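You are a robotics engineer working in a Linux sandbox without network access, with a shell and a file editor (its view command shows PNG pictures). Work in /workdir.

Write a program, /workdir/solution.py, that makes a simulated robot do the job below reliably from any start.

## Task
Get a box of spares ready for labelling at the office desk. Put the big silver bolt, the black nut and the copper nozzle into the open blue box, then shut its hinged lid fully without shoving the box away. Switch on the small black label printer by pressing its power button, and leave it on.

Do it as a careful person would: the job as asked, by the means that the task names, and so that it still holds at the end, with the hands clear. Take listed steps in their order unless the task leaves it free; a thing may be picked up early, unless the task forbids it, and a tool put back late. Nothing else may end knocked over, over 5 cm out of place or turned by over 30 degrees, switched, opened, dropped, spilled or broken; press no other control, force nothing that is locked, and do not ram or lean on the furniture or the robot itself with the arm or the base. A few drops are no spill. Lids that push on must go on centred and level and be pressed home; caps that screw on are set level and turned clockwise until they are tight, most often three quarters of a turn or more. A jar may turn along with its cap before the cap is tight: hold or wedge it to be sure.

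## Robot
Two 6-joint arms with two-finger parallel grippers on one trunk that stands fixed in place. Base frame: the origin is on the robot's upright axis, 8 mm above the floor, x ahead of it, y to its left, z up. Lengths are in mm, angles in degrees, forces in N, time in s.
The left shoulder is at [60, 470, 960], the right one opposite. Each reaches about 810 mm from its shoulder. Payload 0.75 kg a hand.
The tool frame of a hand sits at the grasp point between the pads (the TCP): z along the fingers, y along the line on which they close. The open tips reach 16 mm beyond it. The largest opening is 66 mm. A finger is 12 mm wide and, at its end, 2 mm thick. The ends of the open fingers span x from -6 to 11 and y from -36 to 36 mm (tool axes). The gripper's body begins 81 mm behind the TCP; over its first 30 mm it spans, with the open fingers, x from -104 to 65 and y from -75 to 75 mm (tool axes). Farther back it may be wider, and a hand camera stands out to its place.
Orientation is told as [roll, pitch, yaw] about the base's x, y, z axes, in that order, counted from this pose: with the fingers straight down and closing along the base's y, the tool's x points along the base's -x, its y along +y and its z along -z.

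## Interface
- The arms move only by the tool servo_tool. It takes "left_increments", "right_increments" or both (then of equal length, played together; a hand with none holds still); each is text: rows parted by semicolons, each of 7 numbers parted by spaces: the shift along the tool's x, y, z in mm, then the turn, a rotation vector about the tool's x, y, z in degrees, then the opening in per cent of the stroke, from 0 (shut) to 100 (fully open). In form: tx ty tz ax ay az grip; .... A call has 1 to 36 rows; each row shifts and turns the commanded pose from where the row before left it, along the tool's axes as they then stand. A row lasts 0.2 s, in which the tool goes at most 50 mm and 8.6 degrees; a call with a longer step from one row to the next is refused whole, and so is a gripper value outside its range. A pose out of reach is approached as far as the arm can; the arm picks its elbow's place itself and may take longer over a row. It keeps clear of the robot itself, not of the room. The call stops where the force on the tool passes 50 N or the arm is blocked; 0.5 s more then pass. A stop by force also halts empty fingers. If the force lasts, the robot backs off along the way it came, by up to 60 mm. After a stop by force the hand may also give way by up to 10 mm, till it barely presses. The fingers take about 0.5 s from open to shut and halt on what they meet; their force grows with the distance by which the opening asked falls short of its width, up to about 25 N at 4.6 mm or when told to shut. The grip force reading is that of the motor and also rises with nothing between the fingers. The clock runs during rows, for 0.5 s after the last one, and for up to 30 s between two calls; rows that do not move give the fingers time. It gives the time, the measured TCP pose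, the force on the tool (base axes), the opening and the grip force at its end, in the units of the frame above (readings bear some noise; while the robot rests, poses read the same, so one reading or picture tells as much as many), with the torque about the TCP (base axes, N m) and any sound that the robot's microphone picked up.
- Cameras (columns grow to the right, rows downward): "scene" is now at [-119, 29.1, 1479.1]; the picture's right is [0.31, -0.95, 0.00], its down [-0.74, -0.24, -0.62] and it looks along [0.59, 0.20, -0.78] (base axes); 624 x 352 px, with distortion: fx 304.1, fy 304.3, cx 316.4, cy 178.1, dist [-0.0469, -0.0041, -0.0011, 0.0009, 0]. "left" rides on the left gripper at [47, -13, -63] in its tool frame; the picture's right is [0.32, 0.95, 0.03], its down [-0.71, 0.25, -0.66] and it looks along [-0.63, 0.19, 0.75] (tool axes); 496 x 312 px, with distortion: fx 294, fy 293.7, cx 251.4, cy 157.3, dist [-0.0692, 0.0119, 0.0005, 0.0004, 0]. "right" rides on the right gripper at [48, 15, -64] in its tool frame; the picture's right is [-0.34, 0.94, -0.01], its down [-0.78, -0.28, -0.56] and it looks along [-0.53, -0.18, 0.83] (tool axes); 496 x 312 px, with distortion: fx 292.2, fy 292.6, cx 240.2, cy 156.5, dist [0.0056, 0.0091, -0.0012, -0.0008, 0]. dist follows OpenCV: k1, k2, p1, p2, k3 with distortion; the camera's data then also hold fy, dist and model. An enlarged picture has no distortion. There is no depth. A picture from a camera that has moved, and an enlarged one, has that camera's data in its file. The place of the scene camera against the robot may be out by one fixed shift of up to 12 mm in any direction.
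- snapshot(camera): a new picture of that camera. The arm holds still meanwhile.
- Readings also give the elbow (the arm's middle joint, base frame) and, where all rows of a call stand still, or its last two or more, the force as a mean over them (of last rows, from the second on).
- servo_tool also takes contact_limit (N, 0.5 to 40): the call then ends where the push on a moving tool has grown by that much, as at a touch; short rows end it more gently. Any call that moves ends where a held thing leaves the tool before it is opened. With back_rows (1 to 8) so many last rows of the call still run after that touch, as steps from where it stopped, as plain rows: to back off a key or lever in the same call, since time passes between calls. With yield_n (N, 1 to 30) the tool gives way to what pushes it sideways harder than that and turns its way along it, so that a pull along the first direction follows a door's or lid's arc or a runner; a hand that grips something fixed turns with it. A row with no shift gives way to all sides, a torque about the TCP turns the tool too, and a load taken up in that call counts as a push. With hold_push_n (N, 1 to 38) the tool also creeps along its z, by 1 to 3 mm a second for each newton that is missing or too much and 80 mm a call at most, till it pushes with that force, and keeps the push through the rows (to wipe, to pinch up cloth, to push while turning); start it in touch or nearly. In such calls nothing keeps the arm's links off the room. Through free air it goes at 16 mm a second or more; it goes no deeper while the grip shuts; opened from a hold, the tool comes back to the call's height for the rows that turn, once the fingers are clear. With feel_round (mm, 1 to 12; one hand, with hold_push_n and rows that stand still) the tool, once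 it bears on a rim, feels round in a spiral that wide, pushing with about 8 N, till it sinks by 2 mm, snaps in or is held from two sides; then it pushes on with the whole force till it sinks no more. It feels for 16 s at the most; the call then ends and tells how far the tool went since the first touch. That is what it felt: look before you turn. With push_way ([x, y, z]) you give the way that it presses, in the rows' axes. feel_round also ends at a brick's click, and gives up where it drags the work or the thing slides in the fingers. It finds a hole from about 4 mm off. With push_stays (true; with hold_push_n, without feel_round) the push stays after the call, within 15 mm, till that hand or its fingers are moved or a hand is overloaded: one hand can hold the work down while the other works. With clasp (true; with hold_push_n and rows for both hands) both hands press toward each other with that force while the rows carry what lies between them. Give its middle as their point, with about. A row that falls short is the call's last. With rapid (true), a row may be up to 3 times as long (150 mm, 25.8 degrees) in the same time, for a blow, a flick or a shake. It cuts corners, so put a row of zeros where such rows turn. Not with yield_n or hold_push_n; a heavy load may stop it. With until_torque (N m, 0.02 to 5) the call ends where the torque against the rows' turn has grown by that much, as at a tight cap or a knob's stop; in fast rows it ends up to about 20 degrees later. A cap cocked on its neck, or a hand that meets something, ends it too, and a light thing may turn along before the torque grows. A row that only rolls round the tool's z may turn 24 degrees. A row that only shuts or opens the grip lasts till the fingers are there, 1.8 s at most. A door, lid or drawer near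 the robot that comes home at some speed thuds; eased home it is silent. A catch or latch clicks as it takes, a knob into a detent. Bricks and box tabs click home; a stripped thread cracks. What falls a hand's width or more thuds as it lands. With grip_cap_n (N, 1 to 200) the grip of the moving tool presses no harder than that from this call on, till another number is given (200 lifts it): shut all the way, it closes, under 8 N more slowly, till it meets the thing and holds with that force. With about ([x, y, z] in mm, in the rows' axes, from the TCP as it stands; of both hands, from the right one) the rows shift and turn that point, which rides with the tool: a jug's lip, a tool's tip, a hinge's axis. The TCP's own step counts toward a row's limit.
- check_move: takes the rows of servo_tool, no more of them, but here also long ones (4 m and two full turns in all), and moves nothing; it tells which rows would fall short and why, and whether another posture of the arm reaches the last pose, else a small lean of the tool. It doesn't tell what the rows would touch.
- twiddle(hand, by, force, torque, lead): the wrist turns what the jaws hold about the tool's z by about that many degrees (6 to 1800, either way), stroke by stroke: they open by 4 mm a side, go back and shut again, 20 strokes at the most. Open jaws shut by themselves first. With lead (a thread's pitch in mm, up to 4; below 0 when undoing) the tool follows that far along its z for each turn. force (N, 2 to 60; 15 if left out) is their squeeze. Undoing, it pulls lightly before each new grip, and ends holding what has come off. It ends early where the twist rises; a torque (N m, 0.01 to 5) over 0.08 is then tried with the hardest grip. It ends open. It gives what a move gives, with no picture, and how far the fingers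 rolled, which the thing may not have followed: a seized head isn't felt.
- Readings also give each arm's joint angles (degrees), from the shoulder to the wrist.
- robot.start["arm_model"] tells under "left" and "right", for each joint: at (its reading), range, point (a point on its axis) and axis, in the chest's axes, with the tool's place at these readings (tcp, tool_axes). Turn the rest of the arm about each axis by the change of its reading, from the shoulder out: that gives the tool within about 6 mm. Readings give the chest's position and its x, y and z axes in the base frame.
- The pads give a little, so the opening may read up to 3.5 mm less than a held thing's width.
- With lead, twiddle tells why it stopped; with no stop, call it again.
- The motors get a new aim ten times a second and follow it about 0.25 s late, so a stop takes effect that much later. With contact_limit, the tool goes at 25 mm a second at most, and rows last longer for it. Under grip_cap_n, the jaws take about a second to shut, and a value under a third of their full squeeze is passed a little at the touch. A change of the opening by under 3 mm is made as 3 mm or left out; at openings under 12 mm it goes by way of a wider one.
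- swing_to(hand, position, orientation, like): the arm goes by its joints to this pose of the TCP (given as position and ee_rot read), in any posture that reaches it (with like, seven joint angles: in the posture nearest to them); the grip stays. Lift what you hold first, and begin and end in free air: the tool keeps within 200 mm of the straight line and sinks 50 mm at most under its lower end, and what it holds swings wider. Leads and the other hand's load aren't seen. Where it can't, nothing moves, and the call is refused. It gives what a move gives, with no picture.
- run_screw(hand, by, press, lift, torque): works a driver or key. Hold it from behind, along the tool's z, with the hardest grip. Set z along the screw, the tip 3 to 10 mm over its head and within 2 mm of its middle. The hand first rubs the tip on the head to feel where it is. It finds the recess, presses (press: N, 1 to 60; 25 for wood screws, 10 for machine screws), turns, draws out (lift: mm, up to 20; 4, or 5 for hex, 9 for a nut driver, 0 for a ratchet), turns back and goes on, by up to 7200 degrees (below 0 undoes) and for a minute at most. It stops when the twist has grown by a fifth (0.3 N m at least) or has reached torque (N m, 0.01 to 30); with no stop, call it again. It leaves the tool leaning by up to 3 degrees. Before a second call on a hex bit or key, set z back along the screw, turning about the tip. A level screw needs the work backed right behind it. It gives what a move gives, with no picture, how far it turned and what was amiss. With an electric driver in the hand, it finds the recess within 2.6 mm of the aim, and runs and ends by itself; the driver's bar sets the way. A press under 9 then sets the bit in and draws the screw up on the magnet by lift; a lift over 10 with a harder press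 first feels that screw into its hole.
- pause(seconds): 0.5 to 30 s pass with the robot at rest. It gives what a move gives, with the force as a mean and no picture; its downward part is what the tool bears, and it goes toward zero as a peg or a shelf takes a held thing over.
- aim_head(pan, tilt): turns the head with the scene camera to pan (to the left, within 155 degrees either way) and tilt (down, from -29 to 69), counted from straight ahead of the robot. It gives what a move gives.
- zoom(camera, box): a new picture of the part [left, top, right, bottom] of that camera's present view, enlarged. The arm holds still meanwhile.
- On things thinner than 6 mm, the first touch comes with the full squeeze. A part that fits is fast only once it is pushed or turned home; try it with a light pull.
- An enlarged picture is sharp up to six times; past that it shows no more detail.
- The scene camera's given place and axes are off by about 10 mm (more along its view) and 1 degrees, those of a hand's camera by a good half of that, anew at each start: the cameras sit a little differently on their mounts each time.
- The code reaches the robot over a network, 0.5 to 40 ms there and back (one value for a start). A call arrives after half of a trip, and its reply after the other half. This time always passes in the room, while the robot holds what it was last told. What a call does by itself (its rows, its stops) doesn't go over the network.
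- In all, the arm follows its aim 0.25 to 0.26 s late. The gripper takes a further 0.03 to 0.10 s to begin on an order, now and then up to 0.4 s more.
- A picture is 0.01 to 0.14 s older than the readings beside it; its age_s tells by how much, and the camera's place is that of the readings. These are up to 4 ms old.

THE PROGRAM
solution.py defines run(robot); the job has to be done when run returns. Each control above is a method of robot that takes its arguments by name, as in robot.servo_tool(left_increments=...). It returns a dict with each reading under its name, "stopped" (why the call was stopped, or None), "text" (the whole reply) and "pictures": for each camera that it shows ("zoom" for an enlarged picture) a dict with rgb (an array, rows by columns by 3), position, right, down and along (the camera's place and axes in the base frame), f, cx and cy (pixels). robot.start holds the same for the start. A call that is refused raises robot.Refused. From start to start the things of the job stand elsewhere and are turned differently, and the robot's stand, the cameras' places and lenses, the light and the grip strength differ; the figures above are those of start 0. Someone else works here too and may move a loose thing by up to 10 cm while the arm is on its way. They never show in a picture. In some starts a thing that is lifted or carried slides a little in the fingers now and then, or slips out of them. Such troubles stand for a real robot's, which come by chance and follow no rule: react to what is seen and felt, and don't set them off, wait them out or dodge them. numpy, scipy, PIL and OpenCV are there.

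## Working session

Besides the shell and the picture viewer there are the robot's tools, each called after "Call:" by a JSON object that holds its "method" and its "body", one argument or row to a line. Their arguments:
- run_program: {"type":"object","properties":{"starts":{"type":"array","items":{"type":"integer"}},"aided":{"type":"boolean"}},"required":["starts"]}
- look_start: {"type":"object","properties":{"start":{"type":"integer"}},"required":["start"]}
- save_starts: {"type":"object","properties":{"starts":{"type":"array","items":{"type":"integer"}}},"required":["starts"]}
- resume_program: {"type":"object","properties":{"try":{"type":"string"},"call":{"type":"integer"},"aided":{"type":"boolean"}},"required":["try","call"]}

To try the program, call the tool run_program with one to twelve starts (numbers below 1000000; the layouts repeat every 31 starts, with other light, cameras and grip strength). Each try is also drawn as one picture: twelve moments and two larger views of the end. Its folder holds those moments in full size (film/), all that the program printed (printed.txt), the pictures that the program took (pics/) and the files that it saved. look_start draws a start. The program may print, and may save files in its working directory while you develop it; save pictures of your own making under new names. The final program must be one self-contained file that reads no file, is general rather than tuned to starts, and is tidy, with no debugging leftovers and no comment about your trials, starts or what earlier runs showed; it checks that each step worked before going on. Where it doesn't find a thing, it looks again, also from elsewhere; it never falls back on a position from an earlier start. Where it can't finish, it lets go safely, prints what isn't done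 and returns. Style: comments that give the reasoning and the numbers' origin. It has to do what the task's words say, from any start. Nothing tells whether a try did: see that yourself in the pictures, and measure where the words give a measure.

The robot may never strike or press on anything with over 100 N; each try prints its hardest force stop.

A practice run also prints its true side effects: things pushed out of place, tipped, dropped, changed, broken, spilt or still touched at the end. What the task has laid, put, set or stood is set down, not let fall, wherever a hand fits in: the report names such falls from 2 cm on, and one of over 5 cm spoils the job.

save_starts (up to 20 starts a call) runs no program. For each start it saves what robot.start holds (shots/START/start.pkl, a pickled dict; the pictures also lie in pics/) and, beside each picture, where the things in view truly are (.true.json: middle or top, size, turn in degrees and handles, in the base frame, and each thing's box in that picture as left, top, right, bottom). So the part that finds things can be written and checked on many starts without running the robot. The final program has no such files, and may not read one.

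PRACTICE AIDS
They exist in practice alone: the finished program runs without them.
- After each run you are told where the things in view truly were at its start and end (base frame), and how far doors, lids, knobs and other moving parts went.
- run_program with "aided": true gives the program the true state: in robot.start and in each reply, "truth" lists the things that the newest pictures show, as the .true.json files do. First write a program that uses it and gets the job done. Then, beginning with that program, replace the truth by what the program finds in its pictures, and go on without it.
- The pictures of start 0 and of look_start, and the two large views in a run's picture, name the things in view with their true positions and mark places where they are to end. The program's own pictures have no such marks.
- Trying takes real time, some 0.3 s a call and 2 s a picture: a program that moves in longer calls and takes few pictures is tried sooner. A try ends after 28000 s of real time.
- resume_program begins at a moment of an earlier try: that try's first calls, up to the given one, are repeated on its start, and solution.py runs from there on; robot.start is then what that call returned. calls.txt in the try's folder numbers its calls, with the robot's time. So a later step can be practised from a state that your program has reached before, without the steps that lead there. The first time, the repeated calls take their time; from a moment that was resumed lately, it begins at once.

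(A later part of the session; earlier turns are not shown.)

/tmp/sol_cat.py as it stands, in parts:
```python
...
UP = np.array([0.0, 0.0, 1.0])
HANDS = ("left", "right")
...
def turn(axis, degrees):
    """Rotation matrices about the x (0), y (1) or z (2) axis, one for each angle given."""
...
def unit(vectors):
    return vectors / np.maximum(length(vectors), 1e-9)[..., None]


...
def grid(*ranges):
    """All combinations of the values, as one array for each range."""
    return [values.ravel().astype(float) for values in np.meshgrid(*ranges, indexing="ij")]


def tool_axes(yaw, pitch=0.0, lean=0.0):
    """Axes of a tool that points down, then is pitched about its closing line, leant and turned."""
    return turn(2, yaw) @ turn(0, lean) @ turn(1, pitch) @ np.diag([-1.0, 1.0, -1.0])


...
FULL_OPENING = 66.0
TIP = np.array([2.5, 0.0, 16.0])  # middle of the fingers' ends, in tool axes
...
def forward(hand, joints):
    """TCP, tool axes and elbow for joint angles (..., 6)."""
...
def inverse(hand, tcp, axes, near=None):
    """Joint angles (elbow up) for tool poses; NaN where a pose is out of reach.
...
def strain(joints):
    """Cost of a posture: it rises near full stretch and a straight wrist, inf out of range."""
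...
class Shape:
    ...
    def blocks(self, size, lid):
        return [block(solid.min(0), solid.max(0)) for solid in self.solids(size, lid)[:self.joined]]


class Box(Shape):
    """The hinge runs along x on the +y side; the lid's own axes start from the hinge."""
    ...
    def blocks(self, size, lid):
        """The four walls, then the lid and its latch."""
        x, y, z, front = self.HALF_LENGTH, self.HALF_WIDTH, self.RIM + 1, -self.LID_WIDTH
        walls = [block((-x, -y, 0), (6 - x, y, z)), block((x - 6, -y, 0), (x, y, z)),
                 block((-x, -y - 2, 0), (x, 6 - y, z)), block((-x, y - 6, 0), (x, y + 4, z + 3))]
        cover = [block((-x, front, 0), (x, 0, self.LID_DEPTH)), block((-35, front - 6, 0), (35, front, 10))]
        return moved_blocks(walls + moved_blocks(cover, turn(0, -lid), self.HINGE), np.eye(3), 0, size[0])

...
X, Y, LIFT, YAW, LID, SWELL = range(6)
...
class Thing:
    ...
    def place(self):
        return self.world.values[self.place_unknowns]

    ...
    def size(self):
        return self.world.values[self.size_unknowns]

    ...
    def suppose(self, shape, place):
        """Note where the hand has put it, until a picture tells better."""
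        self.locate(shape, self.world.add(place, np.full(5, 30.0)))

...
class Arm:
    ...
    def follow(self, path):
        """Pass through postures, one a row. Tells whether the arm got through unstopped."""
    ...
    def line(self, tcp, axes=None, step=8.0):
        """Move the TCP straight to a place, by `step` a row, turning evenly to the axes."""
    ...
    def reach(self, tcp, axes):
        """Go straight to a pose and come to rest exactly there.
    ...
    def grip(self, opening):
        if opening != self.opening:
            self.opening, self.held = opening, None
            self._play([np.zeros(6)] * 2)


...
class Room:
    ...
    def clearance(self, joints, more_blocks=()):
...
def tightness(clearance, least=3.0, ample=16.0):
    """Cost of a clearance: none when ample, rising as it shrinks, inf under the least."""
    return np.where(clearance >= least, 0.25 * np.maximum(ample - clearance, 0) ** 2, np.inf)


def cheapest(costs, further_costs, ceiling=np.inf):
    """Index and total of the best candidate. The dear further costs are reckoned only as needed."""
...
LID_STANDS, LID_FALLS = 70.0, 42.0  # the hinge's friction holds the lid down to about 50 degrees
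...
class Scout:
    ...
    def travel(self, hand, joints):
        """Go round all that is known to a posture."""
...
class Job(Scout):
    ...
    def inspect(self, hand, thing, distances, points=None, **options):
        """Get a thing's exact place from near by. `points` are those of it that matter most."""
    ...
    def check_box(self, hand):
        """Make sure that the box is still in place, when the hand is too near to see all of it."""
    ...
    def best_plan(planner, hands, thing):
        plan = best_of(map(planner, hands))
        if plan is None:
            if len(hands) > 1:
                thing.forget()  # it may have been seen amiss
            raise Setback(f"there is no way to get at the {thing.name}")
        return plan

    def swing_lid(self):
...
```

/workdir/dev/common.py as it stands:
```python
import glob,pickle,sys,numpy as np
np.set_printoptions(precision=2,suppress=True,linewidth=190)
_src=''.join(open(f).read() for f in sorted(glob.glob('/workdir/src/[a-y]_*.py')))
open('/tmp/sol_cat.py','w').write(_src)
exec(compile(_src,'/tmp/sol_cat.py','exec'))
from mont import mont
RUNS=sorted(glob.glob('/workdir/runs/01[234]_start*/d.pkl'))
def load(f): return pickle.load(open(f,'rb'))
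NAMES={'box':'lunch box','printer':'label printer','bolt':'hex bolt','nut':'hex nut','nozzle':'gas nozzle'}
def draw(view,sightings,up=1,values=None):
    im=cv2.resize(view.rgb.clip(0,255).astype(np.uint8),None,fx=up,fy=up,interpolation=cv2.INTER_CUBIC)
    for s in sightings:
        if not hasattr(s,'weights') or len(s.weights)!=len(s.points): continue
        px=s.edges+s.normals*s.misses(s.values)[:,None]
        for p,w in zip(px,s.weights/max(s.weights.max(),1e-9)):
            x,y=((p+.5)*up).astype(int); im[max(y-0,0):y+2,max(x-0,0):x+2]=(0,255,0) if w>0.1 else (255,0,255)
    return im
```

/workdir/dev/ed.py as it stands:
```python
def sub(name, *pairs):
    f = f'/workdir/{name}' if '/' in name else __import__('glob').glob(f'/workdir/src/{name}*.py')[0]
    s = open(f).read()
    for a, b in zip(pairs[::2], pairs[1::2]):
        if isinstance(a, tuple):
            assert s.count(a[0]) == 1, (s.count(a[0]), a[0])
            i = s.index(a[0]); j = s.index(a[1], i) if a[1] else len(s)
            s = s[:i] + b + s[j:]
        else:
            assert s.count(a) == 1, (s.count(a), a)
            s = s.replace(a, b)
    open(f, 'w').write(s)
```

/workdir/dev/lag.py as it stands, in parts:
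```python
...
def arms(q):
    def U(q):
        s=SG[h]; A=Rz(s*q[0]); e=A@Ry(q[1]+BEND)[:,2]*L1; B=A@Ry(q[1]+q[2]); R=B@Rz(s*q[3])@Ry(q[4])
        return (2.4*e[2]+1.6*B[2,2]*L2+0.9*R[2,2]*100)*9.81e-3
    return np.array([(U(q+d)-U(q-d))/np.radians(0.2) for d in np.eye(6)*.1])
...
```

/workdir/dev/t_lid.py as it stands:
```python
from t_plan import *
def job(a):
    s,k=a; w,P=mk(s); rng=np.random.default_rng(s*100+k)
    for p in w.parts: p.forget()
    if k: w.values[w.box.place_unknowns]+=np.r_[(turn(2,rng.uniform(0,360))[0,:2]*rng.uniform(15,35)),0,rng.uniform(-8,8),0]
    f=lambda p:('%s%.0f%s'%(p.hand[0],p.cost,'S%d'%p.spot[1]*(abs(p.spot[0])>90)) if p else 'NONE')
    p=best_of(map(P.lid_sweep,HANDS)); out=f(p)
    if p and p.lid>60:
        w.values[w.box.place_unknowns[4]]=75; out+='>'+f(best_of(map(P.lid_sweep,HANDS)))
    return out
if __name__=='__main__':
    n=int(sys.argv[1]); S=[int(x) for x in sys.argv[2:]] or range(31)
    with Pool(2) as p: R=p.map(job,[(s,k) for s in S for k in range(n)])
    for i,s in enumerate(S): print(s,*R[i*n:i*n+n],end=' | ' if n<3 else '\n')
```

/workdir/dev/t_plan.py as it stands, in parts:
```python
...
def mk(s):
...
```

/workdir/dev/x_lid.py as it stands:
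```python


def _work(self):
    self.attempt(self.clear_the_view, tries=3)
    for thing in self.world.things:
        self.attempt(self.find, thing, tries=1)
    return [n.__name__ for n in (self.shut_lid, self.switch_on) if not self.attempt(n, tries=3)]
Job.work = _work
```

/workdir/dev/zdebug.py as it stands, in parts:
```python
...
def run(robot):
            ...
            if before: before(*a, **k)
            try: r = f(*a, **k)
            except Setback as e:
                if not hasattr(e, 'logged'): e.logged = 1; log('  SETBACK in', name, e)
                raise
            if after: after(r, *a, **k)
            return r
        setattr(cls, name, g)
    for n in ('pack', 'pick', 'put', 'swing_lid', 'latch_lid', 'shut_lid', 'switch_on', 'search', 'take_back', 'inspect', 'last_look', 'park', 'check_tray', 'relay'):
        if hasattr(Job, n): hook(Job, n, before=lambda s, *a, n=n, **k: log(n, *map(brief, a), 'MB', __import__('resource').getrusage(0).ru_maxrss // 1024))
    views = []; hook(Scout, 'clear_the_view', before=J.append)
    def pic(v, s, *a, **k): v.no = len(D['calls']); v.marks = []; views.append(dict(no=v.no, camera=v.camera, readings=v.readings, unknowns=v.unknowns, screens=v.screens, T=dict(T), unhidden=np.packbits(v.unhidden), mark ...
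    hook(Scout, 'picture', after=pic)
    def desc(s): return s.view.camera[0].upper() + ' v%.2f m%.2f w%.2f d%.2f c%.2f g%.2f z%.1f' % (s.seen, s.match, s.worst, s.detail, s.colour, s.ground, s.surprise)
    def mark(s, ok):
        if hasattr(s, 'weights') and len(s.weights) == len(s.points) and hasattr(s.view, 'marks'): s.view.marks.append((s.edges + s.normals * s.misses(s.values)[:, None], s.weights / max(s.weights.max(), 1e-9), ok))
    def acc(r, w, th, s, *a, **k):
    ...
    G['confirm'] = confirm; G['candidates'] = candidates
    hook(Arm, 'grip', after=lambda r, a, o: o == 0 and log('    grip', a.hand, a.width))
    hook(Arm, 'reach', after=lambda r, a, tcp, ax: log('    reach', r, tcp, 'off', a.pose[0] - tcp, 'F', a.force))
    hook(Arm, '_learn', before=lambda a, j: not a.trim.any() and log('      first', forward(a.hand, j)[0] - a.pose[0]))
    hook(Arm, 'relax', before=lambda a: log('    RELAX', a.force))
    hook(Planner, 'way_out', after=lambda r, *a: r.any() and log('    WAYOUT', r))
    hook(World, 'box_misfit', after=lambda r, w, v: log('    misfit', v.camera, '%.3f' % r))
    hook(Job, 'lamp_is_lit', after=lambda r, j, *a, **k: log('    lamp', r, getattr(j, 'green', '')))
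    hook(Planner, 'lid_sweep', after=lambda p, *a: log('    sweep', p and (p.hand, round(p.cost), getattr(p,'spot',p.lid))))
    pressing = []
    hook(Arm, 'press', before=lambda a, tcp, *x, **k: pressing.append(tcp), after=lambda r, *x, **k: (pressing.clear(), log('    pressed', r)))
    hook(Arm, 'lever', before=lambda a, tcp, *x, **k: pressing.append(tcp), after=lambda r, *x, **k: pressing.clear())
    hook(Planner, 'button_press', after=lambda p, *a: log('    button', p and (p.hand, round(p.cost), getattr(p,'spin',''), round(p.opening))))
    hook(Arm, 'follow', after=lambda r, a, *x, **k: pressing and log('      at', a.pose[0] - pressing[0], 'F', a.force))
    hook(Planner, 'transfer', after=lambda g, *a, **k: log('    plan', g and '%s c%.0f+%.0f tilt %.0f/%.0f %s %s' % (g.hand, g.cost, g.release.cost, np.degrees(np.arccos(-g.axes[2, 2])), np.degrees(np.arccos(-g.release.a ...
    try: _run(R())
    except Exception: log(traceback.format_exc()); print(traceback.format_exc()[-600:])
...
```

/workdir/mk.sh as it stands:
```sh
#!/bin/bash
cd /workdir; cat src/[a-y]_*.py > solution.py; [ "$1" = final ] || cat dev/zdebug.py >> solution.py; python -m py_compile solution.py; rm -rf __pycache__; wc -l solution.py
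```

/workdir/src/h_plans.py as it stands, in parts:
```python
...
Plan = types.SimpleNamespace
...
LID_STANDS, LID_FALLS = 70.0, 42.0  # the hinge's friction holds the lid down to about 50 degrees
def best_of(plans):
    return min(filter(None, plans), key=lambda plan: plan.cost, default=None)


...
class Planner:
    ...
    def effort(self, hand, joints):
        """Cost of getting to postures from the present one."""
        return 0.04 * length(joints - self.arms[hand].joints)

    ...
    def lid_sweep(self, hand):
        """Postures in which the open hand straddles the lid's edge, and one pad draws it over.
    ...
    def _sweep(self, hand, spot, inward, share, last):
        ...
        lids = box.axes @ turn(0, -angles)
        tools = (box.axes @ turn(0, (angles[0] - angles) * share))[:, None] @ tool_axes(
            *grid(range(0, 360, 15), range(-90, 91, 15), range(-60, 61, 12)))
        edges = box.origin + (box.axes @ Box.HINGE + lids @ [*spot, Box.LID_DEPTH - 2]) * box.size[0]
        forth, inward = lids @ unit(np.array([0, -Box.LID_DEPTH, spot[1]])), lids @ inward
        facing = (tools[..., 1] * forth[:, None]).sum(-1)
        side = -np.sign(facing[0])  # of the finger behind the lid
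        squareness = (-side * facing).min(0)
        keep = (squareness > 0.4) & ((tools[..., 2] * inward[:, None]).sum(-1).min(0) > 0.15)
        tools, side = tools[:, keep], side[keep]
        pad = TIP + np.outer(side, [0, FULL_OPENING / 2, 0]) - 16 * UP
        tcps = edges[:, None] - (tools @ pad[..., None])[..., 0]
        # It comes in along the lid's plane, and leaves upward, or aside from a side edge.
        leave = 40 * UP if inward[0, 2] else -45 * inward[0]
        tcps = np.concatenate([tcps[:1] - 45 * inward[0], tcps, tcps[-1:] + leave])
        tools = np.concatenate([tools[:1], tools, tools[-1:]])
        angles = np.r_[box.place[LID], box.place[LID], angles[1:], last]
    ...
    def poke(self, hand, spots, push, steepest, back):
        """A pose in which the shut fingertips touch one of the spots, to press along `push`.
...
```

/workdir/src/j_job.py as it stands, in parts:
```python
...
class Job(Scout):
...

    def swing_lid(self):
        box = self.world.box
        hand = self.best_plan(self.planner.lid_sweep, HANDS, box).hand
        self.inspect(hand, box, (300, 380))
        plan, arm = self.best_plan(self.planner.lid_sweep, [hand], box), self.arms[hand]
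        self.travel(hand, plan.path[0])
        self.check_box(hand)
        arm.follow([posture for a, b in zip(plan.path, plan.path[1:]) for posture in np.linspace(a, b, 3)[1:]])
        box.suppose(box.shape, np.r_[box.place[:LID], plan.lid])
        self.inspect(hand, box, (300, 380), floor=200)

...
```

View /workdir/dev/m.png

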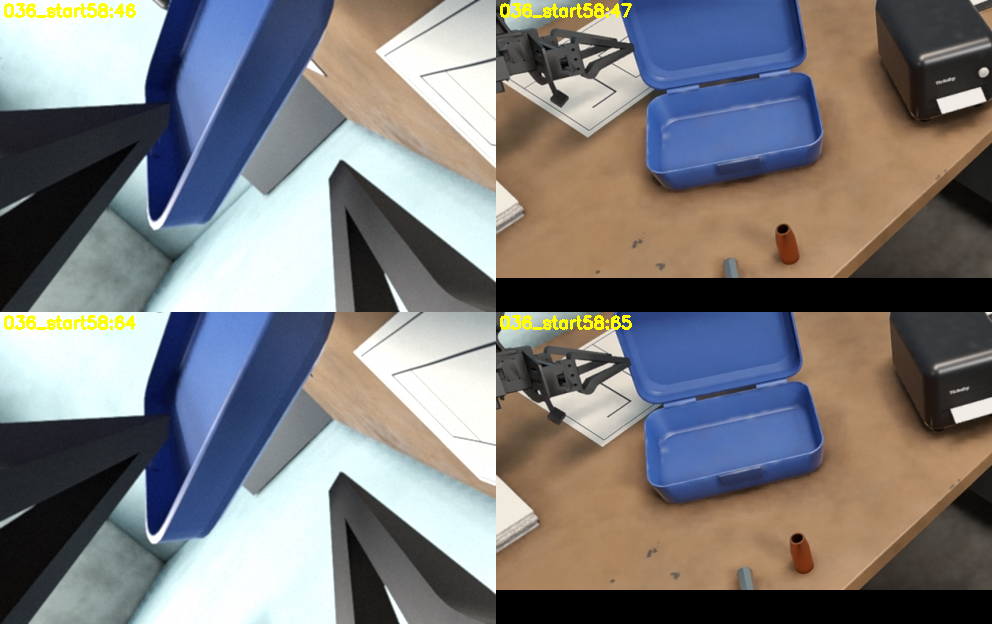

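```bash
cd /workdir; cat src/b_kin.py; sed -n '/^class Box/,/^class Printer/p' src/c_shapes.py; sed -n '/^class Thing/,/^class World/p' src/e_world.py
```

```text
# ---------------------------------------------------------------------------- geometry

def turn(axis, degrees):
    """Rotation matrices about the x (0), y (1) or z (2) axis, one for each angle given."""
    angle = np.radians(degrees)
    i, j = (axis + 1) % 3, (axis + 2) % 3
    matrix = np.zeros(np.shape(angle) + (3, 3))
    matrix[..., axis, axis] = 1
    matrix[..., i, i] = matrix[..., j, j] = np.cos(angle)
    matrix[..., j, i] = np.sin(angle)
    matrix[..., i, j] = -matrix[..., j, i]
    return matrix


def rotation(vector):
    """Rotation matrix of a rotation vector in degrees."""
    return cv2.Rodrigues(np.radians(np.asarray(vector, float)))[0]


def length(vectors):
    return np.linalg.norm(vectors, axis=-1)


def unit(vectors):
    return vectors / np.maximum(length(vectors), 1e-9)[..., None]


def wrap(degrees):
    return (degrees + 180) % 360 - 180


def bearing(vector):
    return np.degrees(np.arctan2(vector[..., 1], vector[..., 0]))


def grid(*ranges):
    """All combinations of the values, as one array for each range."""
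    return [values.ravel().astype(float) for values in np.meshgrid(*ranges, indexing="ij")]


def tool_axes(yaw, pitch=0.0, lean=0.0):
    """Axes of a tool that points down, then is pitched about its closing line, leant and turned."""
    return turn(2, yaw) @ turn(0, lean) @ turn(1, pitch) @ np.diag([-1.0, 1.0, -1.0])


# ---------------------------------------------------------------------------- the arms

# Link lengths and joint ranges as arm_model gives them, without its third joint, which is fixed.
# The left arm counts its three roll joints the other way round.
SENSE = {"left": -1.0, "right": 1.0}
SHOULDER = {"left": np.array([60.0, 470.0, 960.0]), "right": np.array([60.0, -470.0, 960.0])}
UPPER_ARM, FOREARM, WRIST_TO_TCP, UPPER_ARM_CRANK = 305.85, 300.0, 200.0, 11.23
# The ranges keep a margin for the joints' errors. The elbow stays bent by 32 degrees at least:
# on a straighter arm, friction alone reads as nearly the 50 N that stop a call.
JOINT_LOW = np.array([-170.0, -95.0, 32.0, -168.0, -98.0, -165.0])
JOINT_HIGH = np.array([170.0, 66.0, 168.0, 168.0, 120.0, 165.0])
FULL_OPENING = 66.0
TIP = np.array([2.5, 0.0, 16.0])  # middle of the fingers' ends, in tool axes
TIP_HALF_WIDTH = 5.5


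def nearer_hands(point):
    return sorted(HANDS, key=lambda hand: length(point - SHOULDER[hand]))


def forward(hand, joints):
    """TCP, tool axes and elbow for joint angles (..., 6)."""
    q = np.moveaxis(np.asarray(joints, float), -1, 0)
    sense = SENSE[hand]
    waist = turn(2, sense * q[0])
    elbow = SHOULDER[hand] + (waist @ turn(1, q[1] + UPPER_ARM_CRANK))[..., 2] * UPPER_ARM
    forearm = waist @ turn(1, q[1] + q[2])
    axes = forearm @ turn(2, sense * q[3]) @ turn(1, q[4]) @ turn(2, sense * q[5])
    return elbow + forearm[..., 2] * FOREARM + axes[..., 2] * WRIST_TO_TCP, axes, elbow


def inverse(hand, tcp, axes, near=None):
    """Joint angles (elbow up) for tool poses; NaN where a pose is out of reach.

    Of the wrist's two solutions it gives the one nearer to `near`, else the less rolled one.
    """
    sense = SENSE[hand]
    wrist = tcp - axes[..., 2] * WRIST_TO_TCP - SHOULDER[hand]
    span = length(wrist)

    def corner(side, opposite):
        cosine = (side ** 2 + span ** 2 - opposite ** 2) / (2 * side * span)
        return np.degrees(np.arccos(np.where(np.abs(cosine) <= 1, cosine, np.nan)))

    waist = bearing(wrist)
    slope = np.degrees(np.arctan2(length(wrist[..., :2]), wrist[..., 2]))
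    shoulder = slope - corner(UPPER_ARM, FOREARM) - UPPER_ARM_CRANK
    forearm = slope + corner(FOREARM, UPPER_ARM)
    rest = np.swapaxes(turn(2, waist) @ turn(1, forearm), -1, -2) @ axes
    roll = sense * bearing(rest[..., 2])
    bend = np.degrees(np.arccos(np.clip(rest[..., 2, 2], -1, 1)))
    twist = sense * np.degrees(np.arctan2(rest[..., 2, 1], -rest[..., 2, 0]))
    flip = np.abs(wrap(roll - (0.0 if near is None else near[..., 3]))) > 90
    return np.stack([sense * waist, shoulder, forearm - shoulder, wrap(roll + 180 * flip),
                     np.where(flip, -bend, bend), wrap(twist + 180 * flip)], axis=-1)


def strain(joints):
    """Cost of a posture: it rises near full stretch and a straight wrist, inf out of range."""
    allowed = np.all((joints >= JOINT_LOW) & (joints <= JOINT_HIGH), axis=-1)
    cost = (0.5 * np.maximum(58 - joints[..., 2], 0) + 0.5 * np.maximum(joints[..., 2] - 145, 0)
            + 0.8 * np.maximum(22 - np.abs(joints[..., 4]), 0)
            + 0.3 * np.maximum(np.abs(joints[..., 5]) - 150, 0))
    return np.where(allowed, cost, np.inf)


def weight_moments(joints):
    """Rough moments (N m) of the arm's own weight about its joints; only two of them matter."""
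    upper = np.sin(np.radians(joints[..., 1] + UPPER_ARM_CRANK))
    fore = np.sin(np.radians(joints[..., 1] + joints[..., 2]))
    moments = np.zeros(np.shape(joints))
    moments[..., 2] = 5.0 * fore
    moments[..., 1] = 7.2 * upper + 5.0 * fore
    return moments


def motor_lag(joints, heading):
    """How far the command must lead joints that move in the sense `heading` (+1 or -1 each).

    The motors are springs that bear weight and friction. The figures come from comparing
    commands with readings: a lowering shoulder tracks, a rising one trails by up to 3 degrees.
    """
    moments = weight_moments(joints)
    friction = np.array([0.15, 0.47, 0.42, 0.18, 0.25, 0.15]) + [0, 0.09, 0, 0, 0, 0] * np.abs(moments)
    droop = np.array([0, 0.1, 0, 0, 0, 0]) + [0, 0.15, 0.1, 0, 0, 0] * moments
    return heading * friction - droop


class Box(Shape):
    """The hinge runs along x on the +y side; the lid's own axes start from the hinge."""
    tints, joined, span, height, looseness = (BLUE, BLUE), 2, 230.0, 60.0, 0.6
    HALF_LENGTH, HALF_WIDTH, RIM, FLOOR = 105.5, 69.5, 42.0, 3.6
    HINGE, LID_WIDTH, LID_DEPTH = np.array([0.0, 71.0, 44.3]), 141.5, 28.7
    OPEN, AJAR = 105.0, 2.5  # the lid's angles on its stop and on its latch
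    HEADROOM = 63.0  # from floor to shut lid, less 3.5 mm for the error in a part's measured height

    def solids(self, size, lid):
        outline = self.HALF_LENGTH, self.HALF_WIDTH, 26
        tray = rounded_solid(*outline, [(9, 0), (6.7, 7), (0, self.RIM)], 0.4)
        cover = rounded_solid(*outline, [(0.4, 0.6), (3.5, 23.6), (11.2, self.LID_DEPTH)], 0.4)
        cover[:, 1] += self.HALF_WIDTH - self.LID_WIDTH
        return [tray * size[0], (cover @ turn(0, lid) + self.HINGE) * size[0]]

    def shows(self, index, points, eye):
        """Latch and hinge stand out from the plain outline."""
        return (np.abs(points[:, 0]) > 38) & (length((points - self.HINGE)[:, 1:]) > 10)

    def blocks(self, size, lid):
        """The four walls, then the lid and its latch."""
        x, y, z, front = self.HALF_LENGTH, self.HALF_WIDTH, self.RIM + 1, -self.LID_WIDTH
        walls = [block((-x, -y, 0), (6 - x, y, z)), block((x - 6, -y, 0), (x, y, z)),
                 block((-x, -y - 2, 0), (x, 6 - y, z)), block((-x, y - 6, 0), (x, y + 4, z + 3))]
        cover = [block((-x, front, 0), (x, 0, self.LID_DEPTH)), block((-35, front - 6, 0), (35, front, 10))]
        return moved_blocks(walls + moved_blocks(cover, turn(0, -lid), self.HINGE), np.eye(3), 0, size[0])

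    def likeness(self, view):
        return view.blueness


class Printer(Shape):
class Thing:
    """A thing of the job, as last sighted."""

    def __init__(self, world, name, shapes):
        self.world, self.name, self.shapes, self.shape = world, name, shapes, shapes[0]
        self.size_unknowns = world.add(np.ones(2), self.shape.size_spread)
        self.place_unknowns = self.sighting = self.last_seen = None
        self.found = self.in_tray = False

    @property
    def place(self):
        return self.world.values[self.place_unknowns]

    @property
    def size(self):
        return self.world.values[self.size_unknowns]

    @property
    def origin(self):
        return self.place[:3] + self.world.desk * UP

    @property
    def axes(self):
        return turn(2, self.place[YAW])

    def locate(self, shape, place_unknowns):
        self.shape, self.place_unknowns, self.found = shape, place_unknowns, True
        self.in_tray = isinstance(shape, Part) and self.world.in_tray(self.origin)

    def suppose(self, shape, place):
        """Note where the hand has put it, until a picture tells better."""
        self.locate(shape, self.world.add(place, np.full(5, 30.0)))

    def forget(self):
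        if self.found:
            self.last_seen, self.found, self.in_tray = self.origin, False, False

    def corners(self):
        return np.vstack(self.shape.solids(self.size, self.place[LID])) @ self.axes.T + self.origin

    def blocks(self, lid=None):
        own = self.shape.blocks(self.size, self.place[LID] if lid is None else lid)
        return moved_blocks(own, self.axes, self.origin)


class World:
```

```bash
cd /workdir/dev; cp ../src/h_plans.py h_plans_side.bak; python - <<'EOF'
from ed import sub
sub('h_', ('    def lid_sweep(', '    def poke('), '''    def lid_sweep(self, hand):
        """Postures in which the open hand straddles the lid's edge, and one pad draws it over.

        The pad follows the edge's arc, so it does not rub on it; rubbing would drag the box along.
        """
        return best_of(self._sweep(hand, aside, share)
                       for aside in range(-72, 73, 24) for share in (0, 0.6))

    def _sweep(self, hand, aside, share):
        """The same for one spot of the lid's edge; the hand turns by a share of the lid's turn."""
        box = self.world.box
        spot = np.array([aside, 5 - Box.LID_WIDTH, Box.LID_DEPTH - 2])
        angles = np.linspace(box.place[LID] + 4, LID_FALLS, 12)  # the pad starts 10 mm behind it
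        lids = box.axes @ turn(0, -angles)
        tools = (box.axes @ turn(0, (angles[0] - angles) * share))[:, None] @ tool_axes(
            *grid(range(0, 360, 15), range(-90, 91, 15), range(-60, 61, 6)))
        edges = box.origin + (box.axes @ Box.HINGE + lids @ spot) * box.size[0]
        forth, inward = lids @ unit(np.cross([1, 0, 0], spot)), lids[..., 1]
        facing = (tools[..., 1] * forth[:, None]).sum(-1)
        side = -np.sign(facing[0])  # of the finger behind the lid
        squareness = (-side * facing).min(0)
        keep = (squareness > 0.15) & ((tools[..., 2] * inward[:, None]).sum(-1).min(0) > 0.15)
        tools, side = tools[:, keep], side[keep]
        pad = TIP + np.outer(side, [0, FULL_OPENING / 2, 0]) - 16 * UP
        tcps = edges[:, None] - (tools @ pad[..., None])[..., 0]
        # It comes in along the lid's plane, and leaves upward.
        tcps = np.concatenate([tcps[:1] - 40 * inward[0], tcps, tcps[-1:] + 40 * UP])
        tools = np.concatenate([tools[:1], tools, tools[-1:]])
        angles = np.r_[box.place[LID], box.place[LID], angles[1:], LID_FALLS]
        joints = inverse(hand, tcps, tools, near=inverse(hand, tcps[6], tools[6]))
        twisting = 20 * (aside / 100) ** 4  # a pull far off the middle may turn the box
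        costs = (strain(joints).max(0) + 60 * (1 - squareness[keep]) + twisting
                 + 0.5 * np.abs(np.diff(joints, axis=0)).max((0, 2))
                 + 0.5 * self.effort(hand, joints[0]))

        def further_costs(some):
            gaps = np.zeros(len(some))
            for sign in (-1, 1):
                room = self.room(hand, FULL_OPENING, but=[box], fingers=[-sign])
                these = side[some] == sign
                gaps[these] = np.min([room.clearance(joints[k, some[these]], box.blocks(angles[k]))
                                      for k in (1, 4, 8, 12)], axis=0)
            # Both fingers have to be clear before and after, or the falling lid lands on one.
            room = self.room(hand, FULL_OPENING, but=[box])
            ends = [room.clearance(joints[k, some], box.blocks(angle))
                    for k, angle in ((0, angles[0]), (-1, LID_FALLS), (-1, 30), (-1, 15), (-1, 0))]
            return tightness(gaps, 4, 14) + tightness(np.min(ends, axis=0), 10, 16)

        best, cost = cheapest(costs, further_costs)
        return None if best is None else Plan(hand=hand, path=joints[:, best], cost=cost, spot=(aside, share, round(float(squareness[keep][best]), 2), int(joints[:, best, 2].min())))

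''',
"LID_STANDS, LID_FALLS = 70.0, 42.0  # the hinge's friction holds the lid down to about 50 degrees",
"LID_FALLS = 42.0  # hinge friction holds the lid down to about 50 degrees; below, it falls shut")
sub('j_', 'np.r_[box.place[:LID], plan.lid])','np.r_[box.place[:LID], Box.AJAR])',
'''        for _ in range(2):
            if box.place[LID] > 60:
                self.swing_lid()
''','''        if box.place[LID] > 60:
            self.swing_lid()
''')
EOF
sed -i "s/getattr(p,'spot',p.lid)/getattr(p,'spot','')/" zdebug.py
python - <<'EOF'
from ed import sub
sub('dev/t_lid.py', ("    f=lambda","    return out"), "    p=best_of(map(P.lid_sweep,HANDS)); out='%s%.0f(%d,%.1f,q%.2f,e%d)'%(p.hand[0],p.cost,*p.spot) if p else 'NONE'\n")
EOF
cd ..; bash mk.sh; cd dev; time python t_lid.py 1; echo; python t_lid.py 8 27 30 10 13
```

```text
2360 solution.py
0 l7(-24,0.6,q0.97,e65) | 1 l7(0,0.6,q0.97,e76) | 2 l11(-48,0.6,q0.97,e69) | 3 l18(72,0.6,q0.93,e58) | 4 r6(0,0.6,q0.97,e76) | 5 l7(24,0.6,q0.97,e65) | 6 l7(24,0.6,q0.97,e76) | 7 l9(-24,0.6,q0.97,e61) | 8 l23(72,0.6,q0.92,e50) | 9 l7(0,0.6,q0.97,e80) | 10 r27(-72,0.6,q0.92,e39) | 11 l16(-72,0.6,q0.97,e78) | 12 r29(0,0.0,q0.71,e45) | 13 l35(-72,0.6,q0.70,e49) | 14 l11(-48,0.6,q0.93,e62) | 15 l12(0,0.6,q0.93,e57) | 16 l7(24,0.6,q0.97,e64) | 17 r15(72,0.6,q0.93,e62) | 18 l9(24,0.6,q0.93,e60) | 19 l18(72,0.6,q0.93,e63) | 20 l10(-48,0.6,q0.95,e57) | 21 l15(24,0.6,q0.92,e56) | 22 l7(-24,0.6,q0.97,e62) | 23 r16(72,0.6,q0.93,e57) | 24 l16(-72,0.6,q0.97,e59) | 25 l12(-48,0.6,q0.97,e82) | 26 l7(24,0.6,q0.97,e73) | 27 l71(-72,0.6,q0.44,e47) | 28 l10(-48,0.6,q0.97,e58) | 29 r29(72,0.6,q0.92,e44) | 30 r39(72,0.6,q0.87,e32) | 
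27 l71(-72,0.6,q0.44,e47) l52(-72,0.6,q0.80,e36) l44(-72,0.0,q0.78,e36) l69(-72,0.0,q0.21,e45) l33(-72,0.6,q0.84,e42) l71(-72,0.0,q0.17,e43) l27(-72,0.6,q0.92,e43) l34(-72,0.6,q0.84,e40)
30 r39(72,0.6,q0.87,e32) l71(-72,0.0,q0.32,e34) r55(72,0.0,q0.77,e34) l74(-72,0.0,q0.21,e43) l66(-72,0.0,q0.38,e33) r47(72,0.0,q0.74,e32) l71(-72,0.0,q0.21,e49) r31(72,0.6,q0.93,e41)
10 r27(-72,0.6,q0.92,e39) r33(-72,0.6,q0.84,e41) r18(-72,0.6,q0.93,e58) r26(-72,0.6,q0.93,e41) r46(-72,0.6,q0.80,e35) r36(-72,0.6,q0.84,e37) r22(-72,0.6,q0.92,e47) r29(-72,0.6,q0.88,e43)
13 l35(-72,0.6,q0.70,e49) l38(-72,0.6,q0.70,e45) l24(-72,0.6,q0.84,e53) l22(-72,0.6,q0.84,e58) r39(-72,0.6,q0.93,e38) l38(-72,0.6,q0.70,e45) l44(-72,0.6,q0.70,e33) l26(-72,0.6,q0.84,e49)
real	0m15.687s
user	0m29.577s
sys	0m0.685s
```

```bash
cd /workdir; cat src/[a-y]_*.py dev/x_lid.py dev/zdebug.py > solution.py; python -m py_compile solution.py; rm -rf __pycache__
```

```text
(no output)
```

Call:
{"method": "run_program", "body": {
  "starts": [58,27,89,61],
  "aided": true
}}

```text
start 58: the program ran to its end; ended at 117 s after 68 calls; force stops 0; side effects: none; picture: runs/037_start58/film.png
truly, at the start (base frame, mm): hex bolt middle [356.0, 146.0, 755.0], turned 11.0 degrees; lunch box middle [602.0, 148.0, 763.0], turned -85.0 degrees; hex nut middle [363.0, 292.0, 748.0], turned 157.0 degrees; gas nozzle middle [402.0, 85.0, 769.0], turned 112.0 degrees; lunch box lid middle [722.0, 158.0, 858.0], turned to 105.0 degrees (shut 0.0, open 105.0); label printer power button middle [597.0, -190.0, 823.0], slid to -0.0 (shut 0.0, open 2.0); delivery note middle [260.0, 434.0, 741.0], its own corners [[132.0, 439.0, 740.0], [212.0, 315.0, 740.0], [388.0, 429.0, 740.0], [308.0, 553.0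, 740.0]], 100% lying open
truly, at the end (base frame, mm): hex bolt middle [356.0, 146.0, 755.0], turned 11.0 degrees; lunch box middle [602.0, 148.0, 763.0], turned -85.0 degrees; hex nut middle [363.0, 292.0, 748.0], turned 157.0 degrees; gas nozzle middle [402.0, 85.0, 769.0], turned 112.0 degrees; lunch box lid middle [722.0, 158.0, 858.0], turned to 105.0 degrees (shut 0.0, open 105.0); label printer power button middle [597.0, -190.0, 823.0], slid to -0.0 (shut 0.0, open 2.0)
truly, parts that move: lunch box lid turns from 0 (shut) to 105 (open) degrees: 105 at the start, 105 to 105 on the way, 105 at the end; label printer power button slides from 0 (shut) to 2 (open) mm: -0 at the start, -0 to 1.1 on the way, -0 at the end
Setback: there is no way to get at the box
Setback: there is no way to get at the box
Setback: there is no way to get at the box
Not done: g.

start 27: the program ran to its end; ended at 189 s after 117 calls; force stops 0; side effects: none; picture: runs/037_start27/film.png
truly, at the start (base frame, mm): hex bolt middle [356.0, 146.0, 755.0], turned 11.0 degrees; lunch box middle [602.0, 148.0, 763.0], turned -85.0 degrees; hex nut middle [363.0, 292.0, 748.0], turned 157.0 degrees; gas nozzle middle [402.0, 85.0, 769.0], turned 112.0 degrees; lunch box lid middle [722.0, 159.0, 858.0], turned to 105.0 degrees (shut 0.0, open 105.0); label printer power button middle [597.0, -190.0, 823.0], slid to -0.0 (shut 0.0, open 2.0); delivery note middle [260.0, 434.0, 741.0], its own corners [[132.0, 439.0, 740.0], [212.0, 315.0, 740.0], [388.0, 429.0, 740.0], [308.0, 553.0, 740.0]], 100% lying open
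truly, at the end (base frame, mm): hex bolt middle [356.0, 146.0, 755.0], turned 11.0 degrees; lunch box middle [604.0, 147.0, 763.0], turned -85.0 degrees; hex nut middle [363.0, 292.0, 748.0], turned 157.0 degrees; gas nozzle middle [402.0, 85.0, 769.0], turned 112.0 degrees; lunch box lid middle [601.0, 147.0, 812.0], turned to -0.0 degrees (shut 0.0, open 105.0); label printer power button middle [597.0, -190.0, 823.0], slid to -0.0 (shut 0.0, open 2.0)
truly, parts that move: lunch box lid turns from 0 (shut) to 105 (open) degrees: 105 at the start, -0 to 105 on the way, -0 at the end; label printer power button slides from 0 (shut) to 2 (open) mm: -0 at the start, -0 to 1.3 on the way, -0 at the end
The job is done.

start 89: the program ran to its end; ended at 224 s after 148 calls; force stops 0; side effects: lunch box was pushed out of place; picture: runs/037_start89/film.png
truly, at the start (base frame, mm): hex bolt middle [356.0, 146.0, 755.0], turned 11.0 degrees; lunch box middle [602.0, 148.0, 763.0], turned -85.0 degrees; hex nut middle [363.0, 292.0, 748.0], turned 157.0 degrees; gas nozzle middle [402.0, 85.0, 769.0], turned 112.0 degrees; lunch box lid middle [722.0, 158.0, 858.0], turned to 105.0 degrees (shut 0.0, open 105.0); label printer power button middle [597.0, -190.0, 823.0], slid to -0.0 (shut 0.0, open 2.0)
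truly, at the end (base frame, mm): hex bolt middle [356.0, 146.0, 755.0], turned 11.0 degrees; lunch box middle [528.0, 61.0, 763.0], turned -52.0 degrees; hex nut middle [363.0, 292.0, 748.0], turned 157.0 degrees; gas nozzle middle [402.0, 85.0, 769.0], turned 112.0 degrees; lunch box lid middle [525.0, 59.0, 812.0], turned to -0.0 degrees (shut 0.0, open 105.0); label printer power button middle [601.0, -190.0, 823.0], slid to -0.0 (shut 0.0, open 2.0)
truly, parts that move: lunch box lid turns from 0 (shut) to 105 (open) degrees: 105 at the start, -0 to 105 on the way, -0 at the end; label printer power button slides from 0 (shut) to 2 (open) mm: -0 at the start, -0 to 2 on the way, -0 at the end; key cabinet door turns from 0 (shut) to 105 (open) degrees: 0 at the start, 0 to 0 on the way, 0 at the end
Setback: the box is not where it was
The job is done.

start 61: the program ran to its end; ended at 202 s after 129 calls; force stops 0; side effects: none; picture: runs/037_start61/film.png
truly, at the start (base frame, mm): hex bolt middle [381.0, 71.0, 756.0], turned 3.0 degrees; lunch box middle [541.0, 179.0, 764.0], turned -116.0 degrees; hex nut middle [313.0, 163.0, 749.0], turned 20.0 degrees; gas nozzle middle [501.0, 3.0, 773.0], turned 4.0 degrees; lunch box lid middle [647.0, 126.0, 857.0], turned to 105.0 degrees (shut 0.0, open 105.0); label printer power button middle [645.0, -207.0, 824.0], slid to -0.0 (shut 0.0, open 2.0); label printer middle [657.0, -114.0, 806.0], turned -29.0 degrees; delivery note middle [213.0, 388.0, 742.0], its own corners [[85.0, 377.0, 741.0], [180.0, 264.0, 741.0], [341.0, 399.0, 741.0], [245.0, 512.0, 741.0]], 100% lying open
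truly, at the end (base frame, mm): hex bolt middle [381.0, 71.0, 756.0], turned 3.0 degrees; lunch box middle [542.0, 178.0, 764.0], turned -116.0 degrees; hex nut middle [313.0, 163.0, 749.0], turned 20.0 degrees; gas nozzle middle [501.0, 3.0, 773.0], turned 4.0 degrees; lunch box lid middle [540.0, 179.0, 812.0], turned to -0.0 degrees (shut 0.0, open 105.0); label printer power button middle [646.0, -207.0, 824.0], slid to -0.0 (shut 0.0, open 2.0)
truly, parts that move: lunch box lid turns from 0 (shut) to 105 (open) degrees: 105 at the start, -0 to 105 on the way, -0 at the end; label printer power button slides from 0 (shut) to 2 (open) mm: -0 at the start, -0 to 2 on the way, -0 at the end
The job is done.
```

```bash
cd /workdir; for s in 58 27 89 61; do echo == $s; grep -E "sweep \(|TRUTH lunch box \[|SETB|EVENT" runs/037_start$s/log.txt | cut -c1-130; done
```

```text
== 58
 20    19   SETBACK in swing_lid there is no way to get at the box
 22    19   SETBACK in swing_lid there is no way to get at the box
 24    19   SETBACK in swing_lid there is no way to get at the box
 58    98    EVENT servo_tool None click
== 27
 18    16     sweep ('left', 78, (-72, 0.6, 0.44, 37))
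 35    58     sweep ('left', 76, (-72, 0.6, 0.44, 39))
 61    97    EVENT servo_tool None click
108   172    EVENT servo_tool None click
== 89
 19    17     sweep ('left', 76, (-72, 0.6, 0.44, 42))
 35    59     sweep ('left', 76, (-72, 0.6, 0.44, 39))
 43    73    TRUTH lunch box [602.0, 148.0, 763.0] -> [529.0, 61.0, 763.0] yaw -52.0 tilt 0 
 56    92   SETBACK in inspect the box is not where it was
 58    92     sweep ('left', 17, (-72, 0.6, 0.97, 94))
 62   103     sweep ('left', 16, (-72, 0.6, 0.95, 56))
 87   136    EVENT servo_tool None click
138   206    EVENT servo_tool None click
== 61
 28    36     sweep ('left', 64, (-72, 0, 0.38, 36))
 28    36     sweep ('right', 40, (72, 0.6, 0.86, 33))
 45    72     sweep ('right', 45, (72, 0, 0.74, 33))
 85   141    EVENT servo_tool None click
120   186    EVENT servo_tool None click
```

```bash
cd /workdir/dev; python - <<'EOF'
from ed import sub
sub('h_', "squareness > 0.15) &", "squareness > 0.4) &",
"LID_FALLS = 42.0  # hinge friction holds the lid down to about 50 degrees; below, it falls shut",
"LID_STANDS, LID_FALLS = 75.0, 42.0  # the hinge's friction holds the lid down to about 50 degrees",
"    def lid_sweep(self, hand):", '''    def lid_tug(self, hand):
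        """Postures in which the fingers pinch a side wall of the lid and turn it toward them.

        This brings a lid that leans away, at the end of the arm's reach, near enough for a sweep.
        """
        box = self.world.box
        angles = np.linspace(box.place[LID], LID_STANDS, 12)
        lids = box.axes @ turn(0, -angles)
        end, along, yaw, pitch = grid([-1, 1], [-100, -80], [90, 270], range(-50, 51, 10))
        draft = -5 * end  # the wall leans inward
        tools = lids[:, None] @ turn(1, 180 + draft) @ tool_axes(yaw, pitch)
        spots = np.c_[end * (Box.HALF_LENGTH - 3), along, 0 * end]
        tcps = box.origin + (box.axes @ Box.HINGE + spots @ np.swapaxes(lids, 1, 2)) * box.size[0]
        joints = inverse(hand, tcps, tools, near=inverse(hand, tcps[6], tools[6]))
        ends = [0, -1]
        hovers = inverse(hand, tcps[ends] - 45 * tools[ends][..., 2], tools[ends], near=joints[ends])
        costs = (strain(np.vstack([joints, hovers])).max(0) + 0.004 * pitch ** 2
                 + np.abs(np.diff(joints, axis=0)).max((0, 2)) + 0.5 * self.effort(hand, joints[0]))
        whole, body = (self.room(hand, 30.0, but=[box], fingers=some) for some in ((-1, 1), ()))
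        best, cost = cheapest(costs, lambda some: sum(
            tightness(room.clearance(postures[k, some], box.blocks(angles[k])), 6)
            for room, postures in ((whole, hovers), (body, joints)) for k in ends))
        if best is None:
            return None
        return Plan(hand=hand, path=joints[:, best], hovers=hovers[:, best], opening=30.0, cost=cost)

    def lid_sweep(self, hand):''')
sub('j_', ("    def swing_lid(", "        hand = self.best_plan(self.planner.lid_sweep"), '''    def raise_lid(self, hand):
        box = self.world.box
        self.inspect(hand, box, (300, 380))
        plan, arm = self.best_plan(self.planner.lid_tug, [hand], box), self.arms[hand]
        arm.grip(plan.opening)
        self.travel(hand, plan.hovers[0])
        self.check_box(hand)
        if arm.reach(*forward(hand, plan.path[0])[:2]):
            arm.grip(0.0)
            arm.follow(plan.path[1:])
            arm.grip(plan.opening)
            box.suppose(box.shape, np.r_[box.place[:LID], LID_STANDS])
        tcp, axes = arm.pose
        arm.line(tcp - 45 * axes[:, 2])

    def swing_lid(self):
        box = self.world.box
        sweep, tug = (best_of(map(kind, HANDS)) for kind in (self.planner.lid_sweep, self.planner.lid_tug))
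        if tug and box.place[LID] > LID_STANDS + 10 and (not sweep or sweep.cost > tug.cost + 25):
            self.raise_lid(tug.hand)
''')
sub('dev/t_lid.py', "    return out", """    t=best_of(map(P.lid_tug,HANDS)); out=out.split('(')[0]
    if t and (not p or p.cost>25):
        w.values[w.box.place_unknowns[4]]=76; p=best_of(map(P.lid_sweep,HANDS)); out+='/T%s%.0f>%s'%(t.hand[0],t.cost,p and '%s%.0f'%(p.hand[0],p.cost))
    return out""")
sub('dev/zdebug.py', "'swing_lid',", "'swing_lid', 'raise_lid',")
EOF
cd ..; bash mk.sh; cd dev; python t_lid.py 1; echo; python t_lid.py 8 27 30 10 13; python - <<'EOF'
from t_plan import *
w,P=mk(27); t=P.lid_tug('left'); np.set_printoptions(precision=2,suppress=True)
L=w.box.axes@turn(0,-105.); tcp,ax,_=forward('left',t.path[0]); print(t.path[[0,-1]]); print(L.T@ax, (L.T@(tcp-w.box.origin-w.box.axes@Box.HINGE*w.box.size[0]))/w.box.size[0])
EOF
```

```text
2404 solution.py
0 l7 | 1 l7 | 2 l11 | 3 l18 | 4 r6 | 5 l7 | 6 l7 | 7 l9 | 8 l23 | 9 l7 | 10 r27/Tr9>r8 | 11 l16 | 12 r29 | 13 l35 | 14 l11 | 15 l12 | 16 l7 | 17 r15 | 18 l9 | 19 l18 | 20 l10 | 21 l15 | 22 l7 | 23 r16 | 24 l16 | 25 l12 | 26 l7 | 27 l71/Tl13>l11 | 28 l10 | 29 r29/Tl13>l8 | 30 r39/Tl15>l10 | 
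27 l71/Tl13>l11 l52/Tl15>l9 l44/Tl12>l11 l73/Tl21>l12 l33/Tl11>l9 l71/Tl15>l11 l27/Tl11>l9 l34/Tl12>l10
30 r39/Tl15>l10 NONE/Tl16>l11 r55/Tl16>l12 NONE/Tl17>l14 NONE/Tl14>l10 r47/Tl16>l15 NONE/Tl16>l11 r31/Tl12>l8
10 r27/Tr9>r8 r33/Tr11>r7 r18 r26/Tr8>r8 r46/Tr13>r8 r36/Tr12>r8 r22 r29/Tr10>r8
13 l35 l38 l24 l22 r39 l38 l44 l26
[[ 23.98  42.62  80.78  73.76 -22.17 -60.7 ]
 [ 28.68  47.52  97.22  32.12 -64.28 -19.24]]
[[-0.02 -1.    0.09]
 [ 0.98  0.    0.17]
 [-0.17  0.09  0.98]] [-102.5 -100.     0. ]
```

```bash
cd /workdir; sed -i 's/tug.cost + 25/tug.cost + 12/' src/j_job.py; sed -i 's/(self.shut_lid, self.switch_on)/(self.shut_lid,)/' dev/x_lid.py; cat src/[a-y]_*.py dev/x_lid.py dev/zdebug.py > solution.py; python -m py_compile solution.py; rm -rf __pycache__
```

```text
(no output)
```

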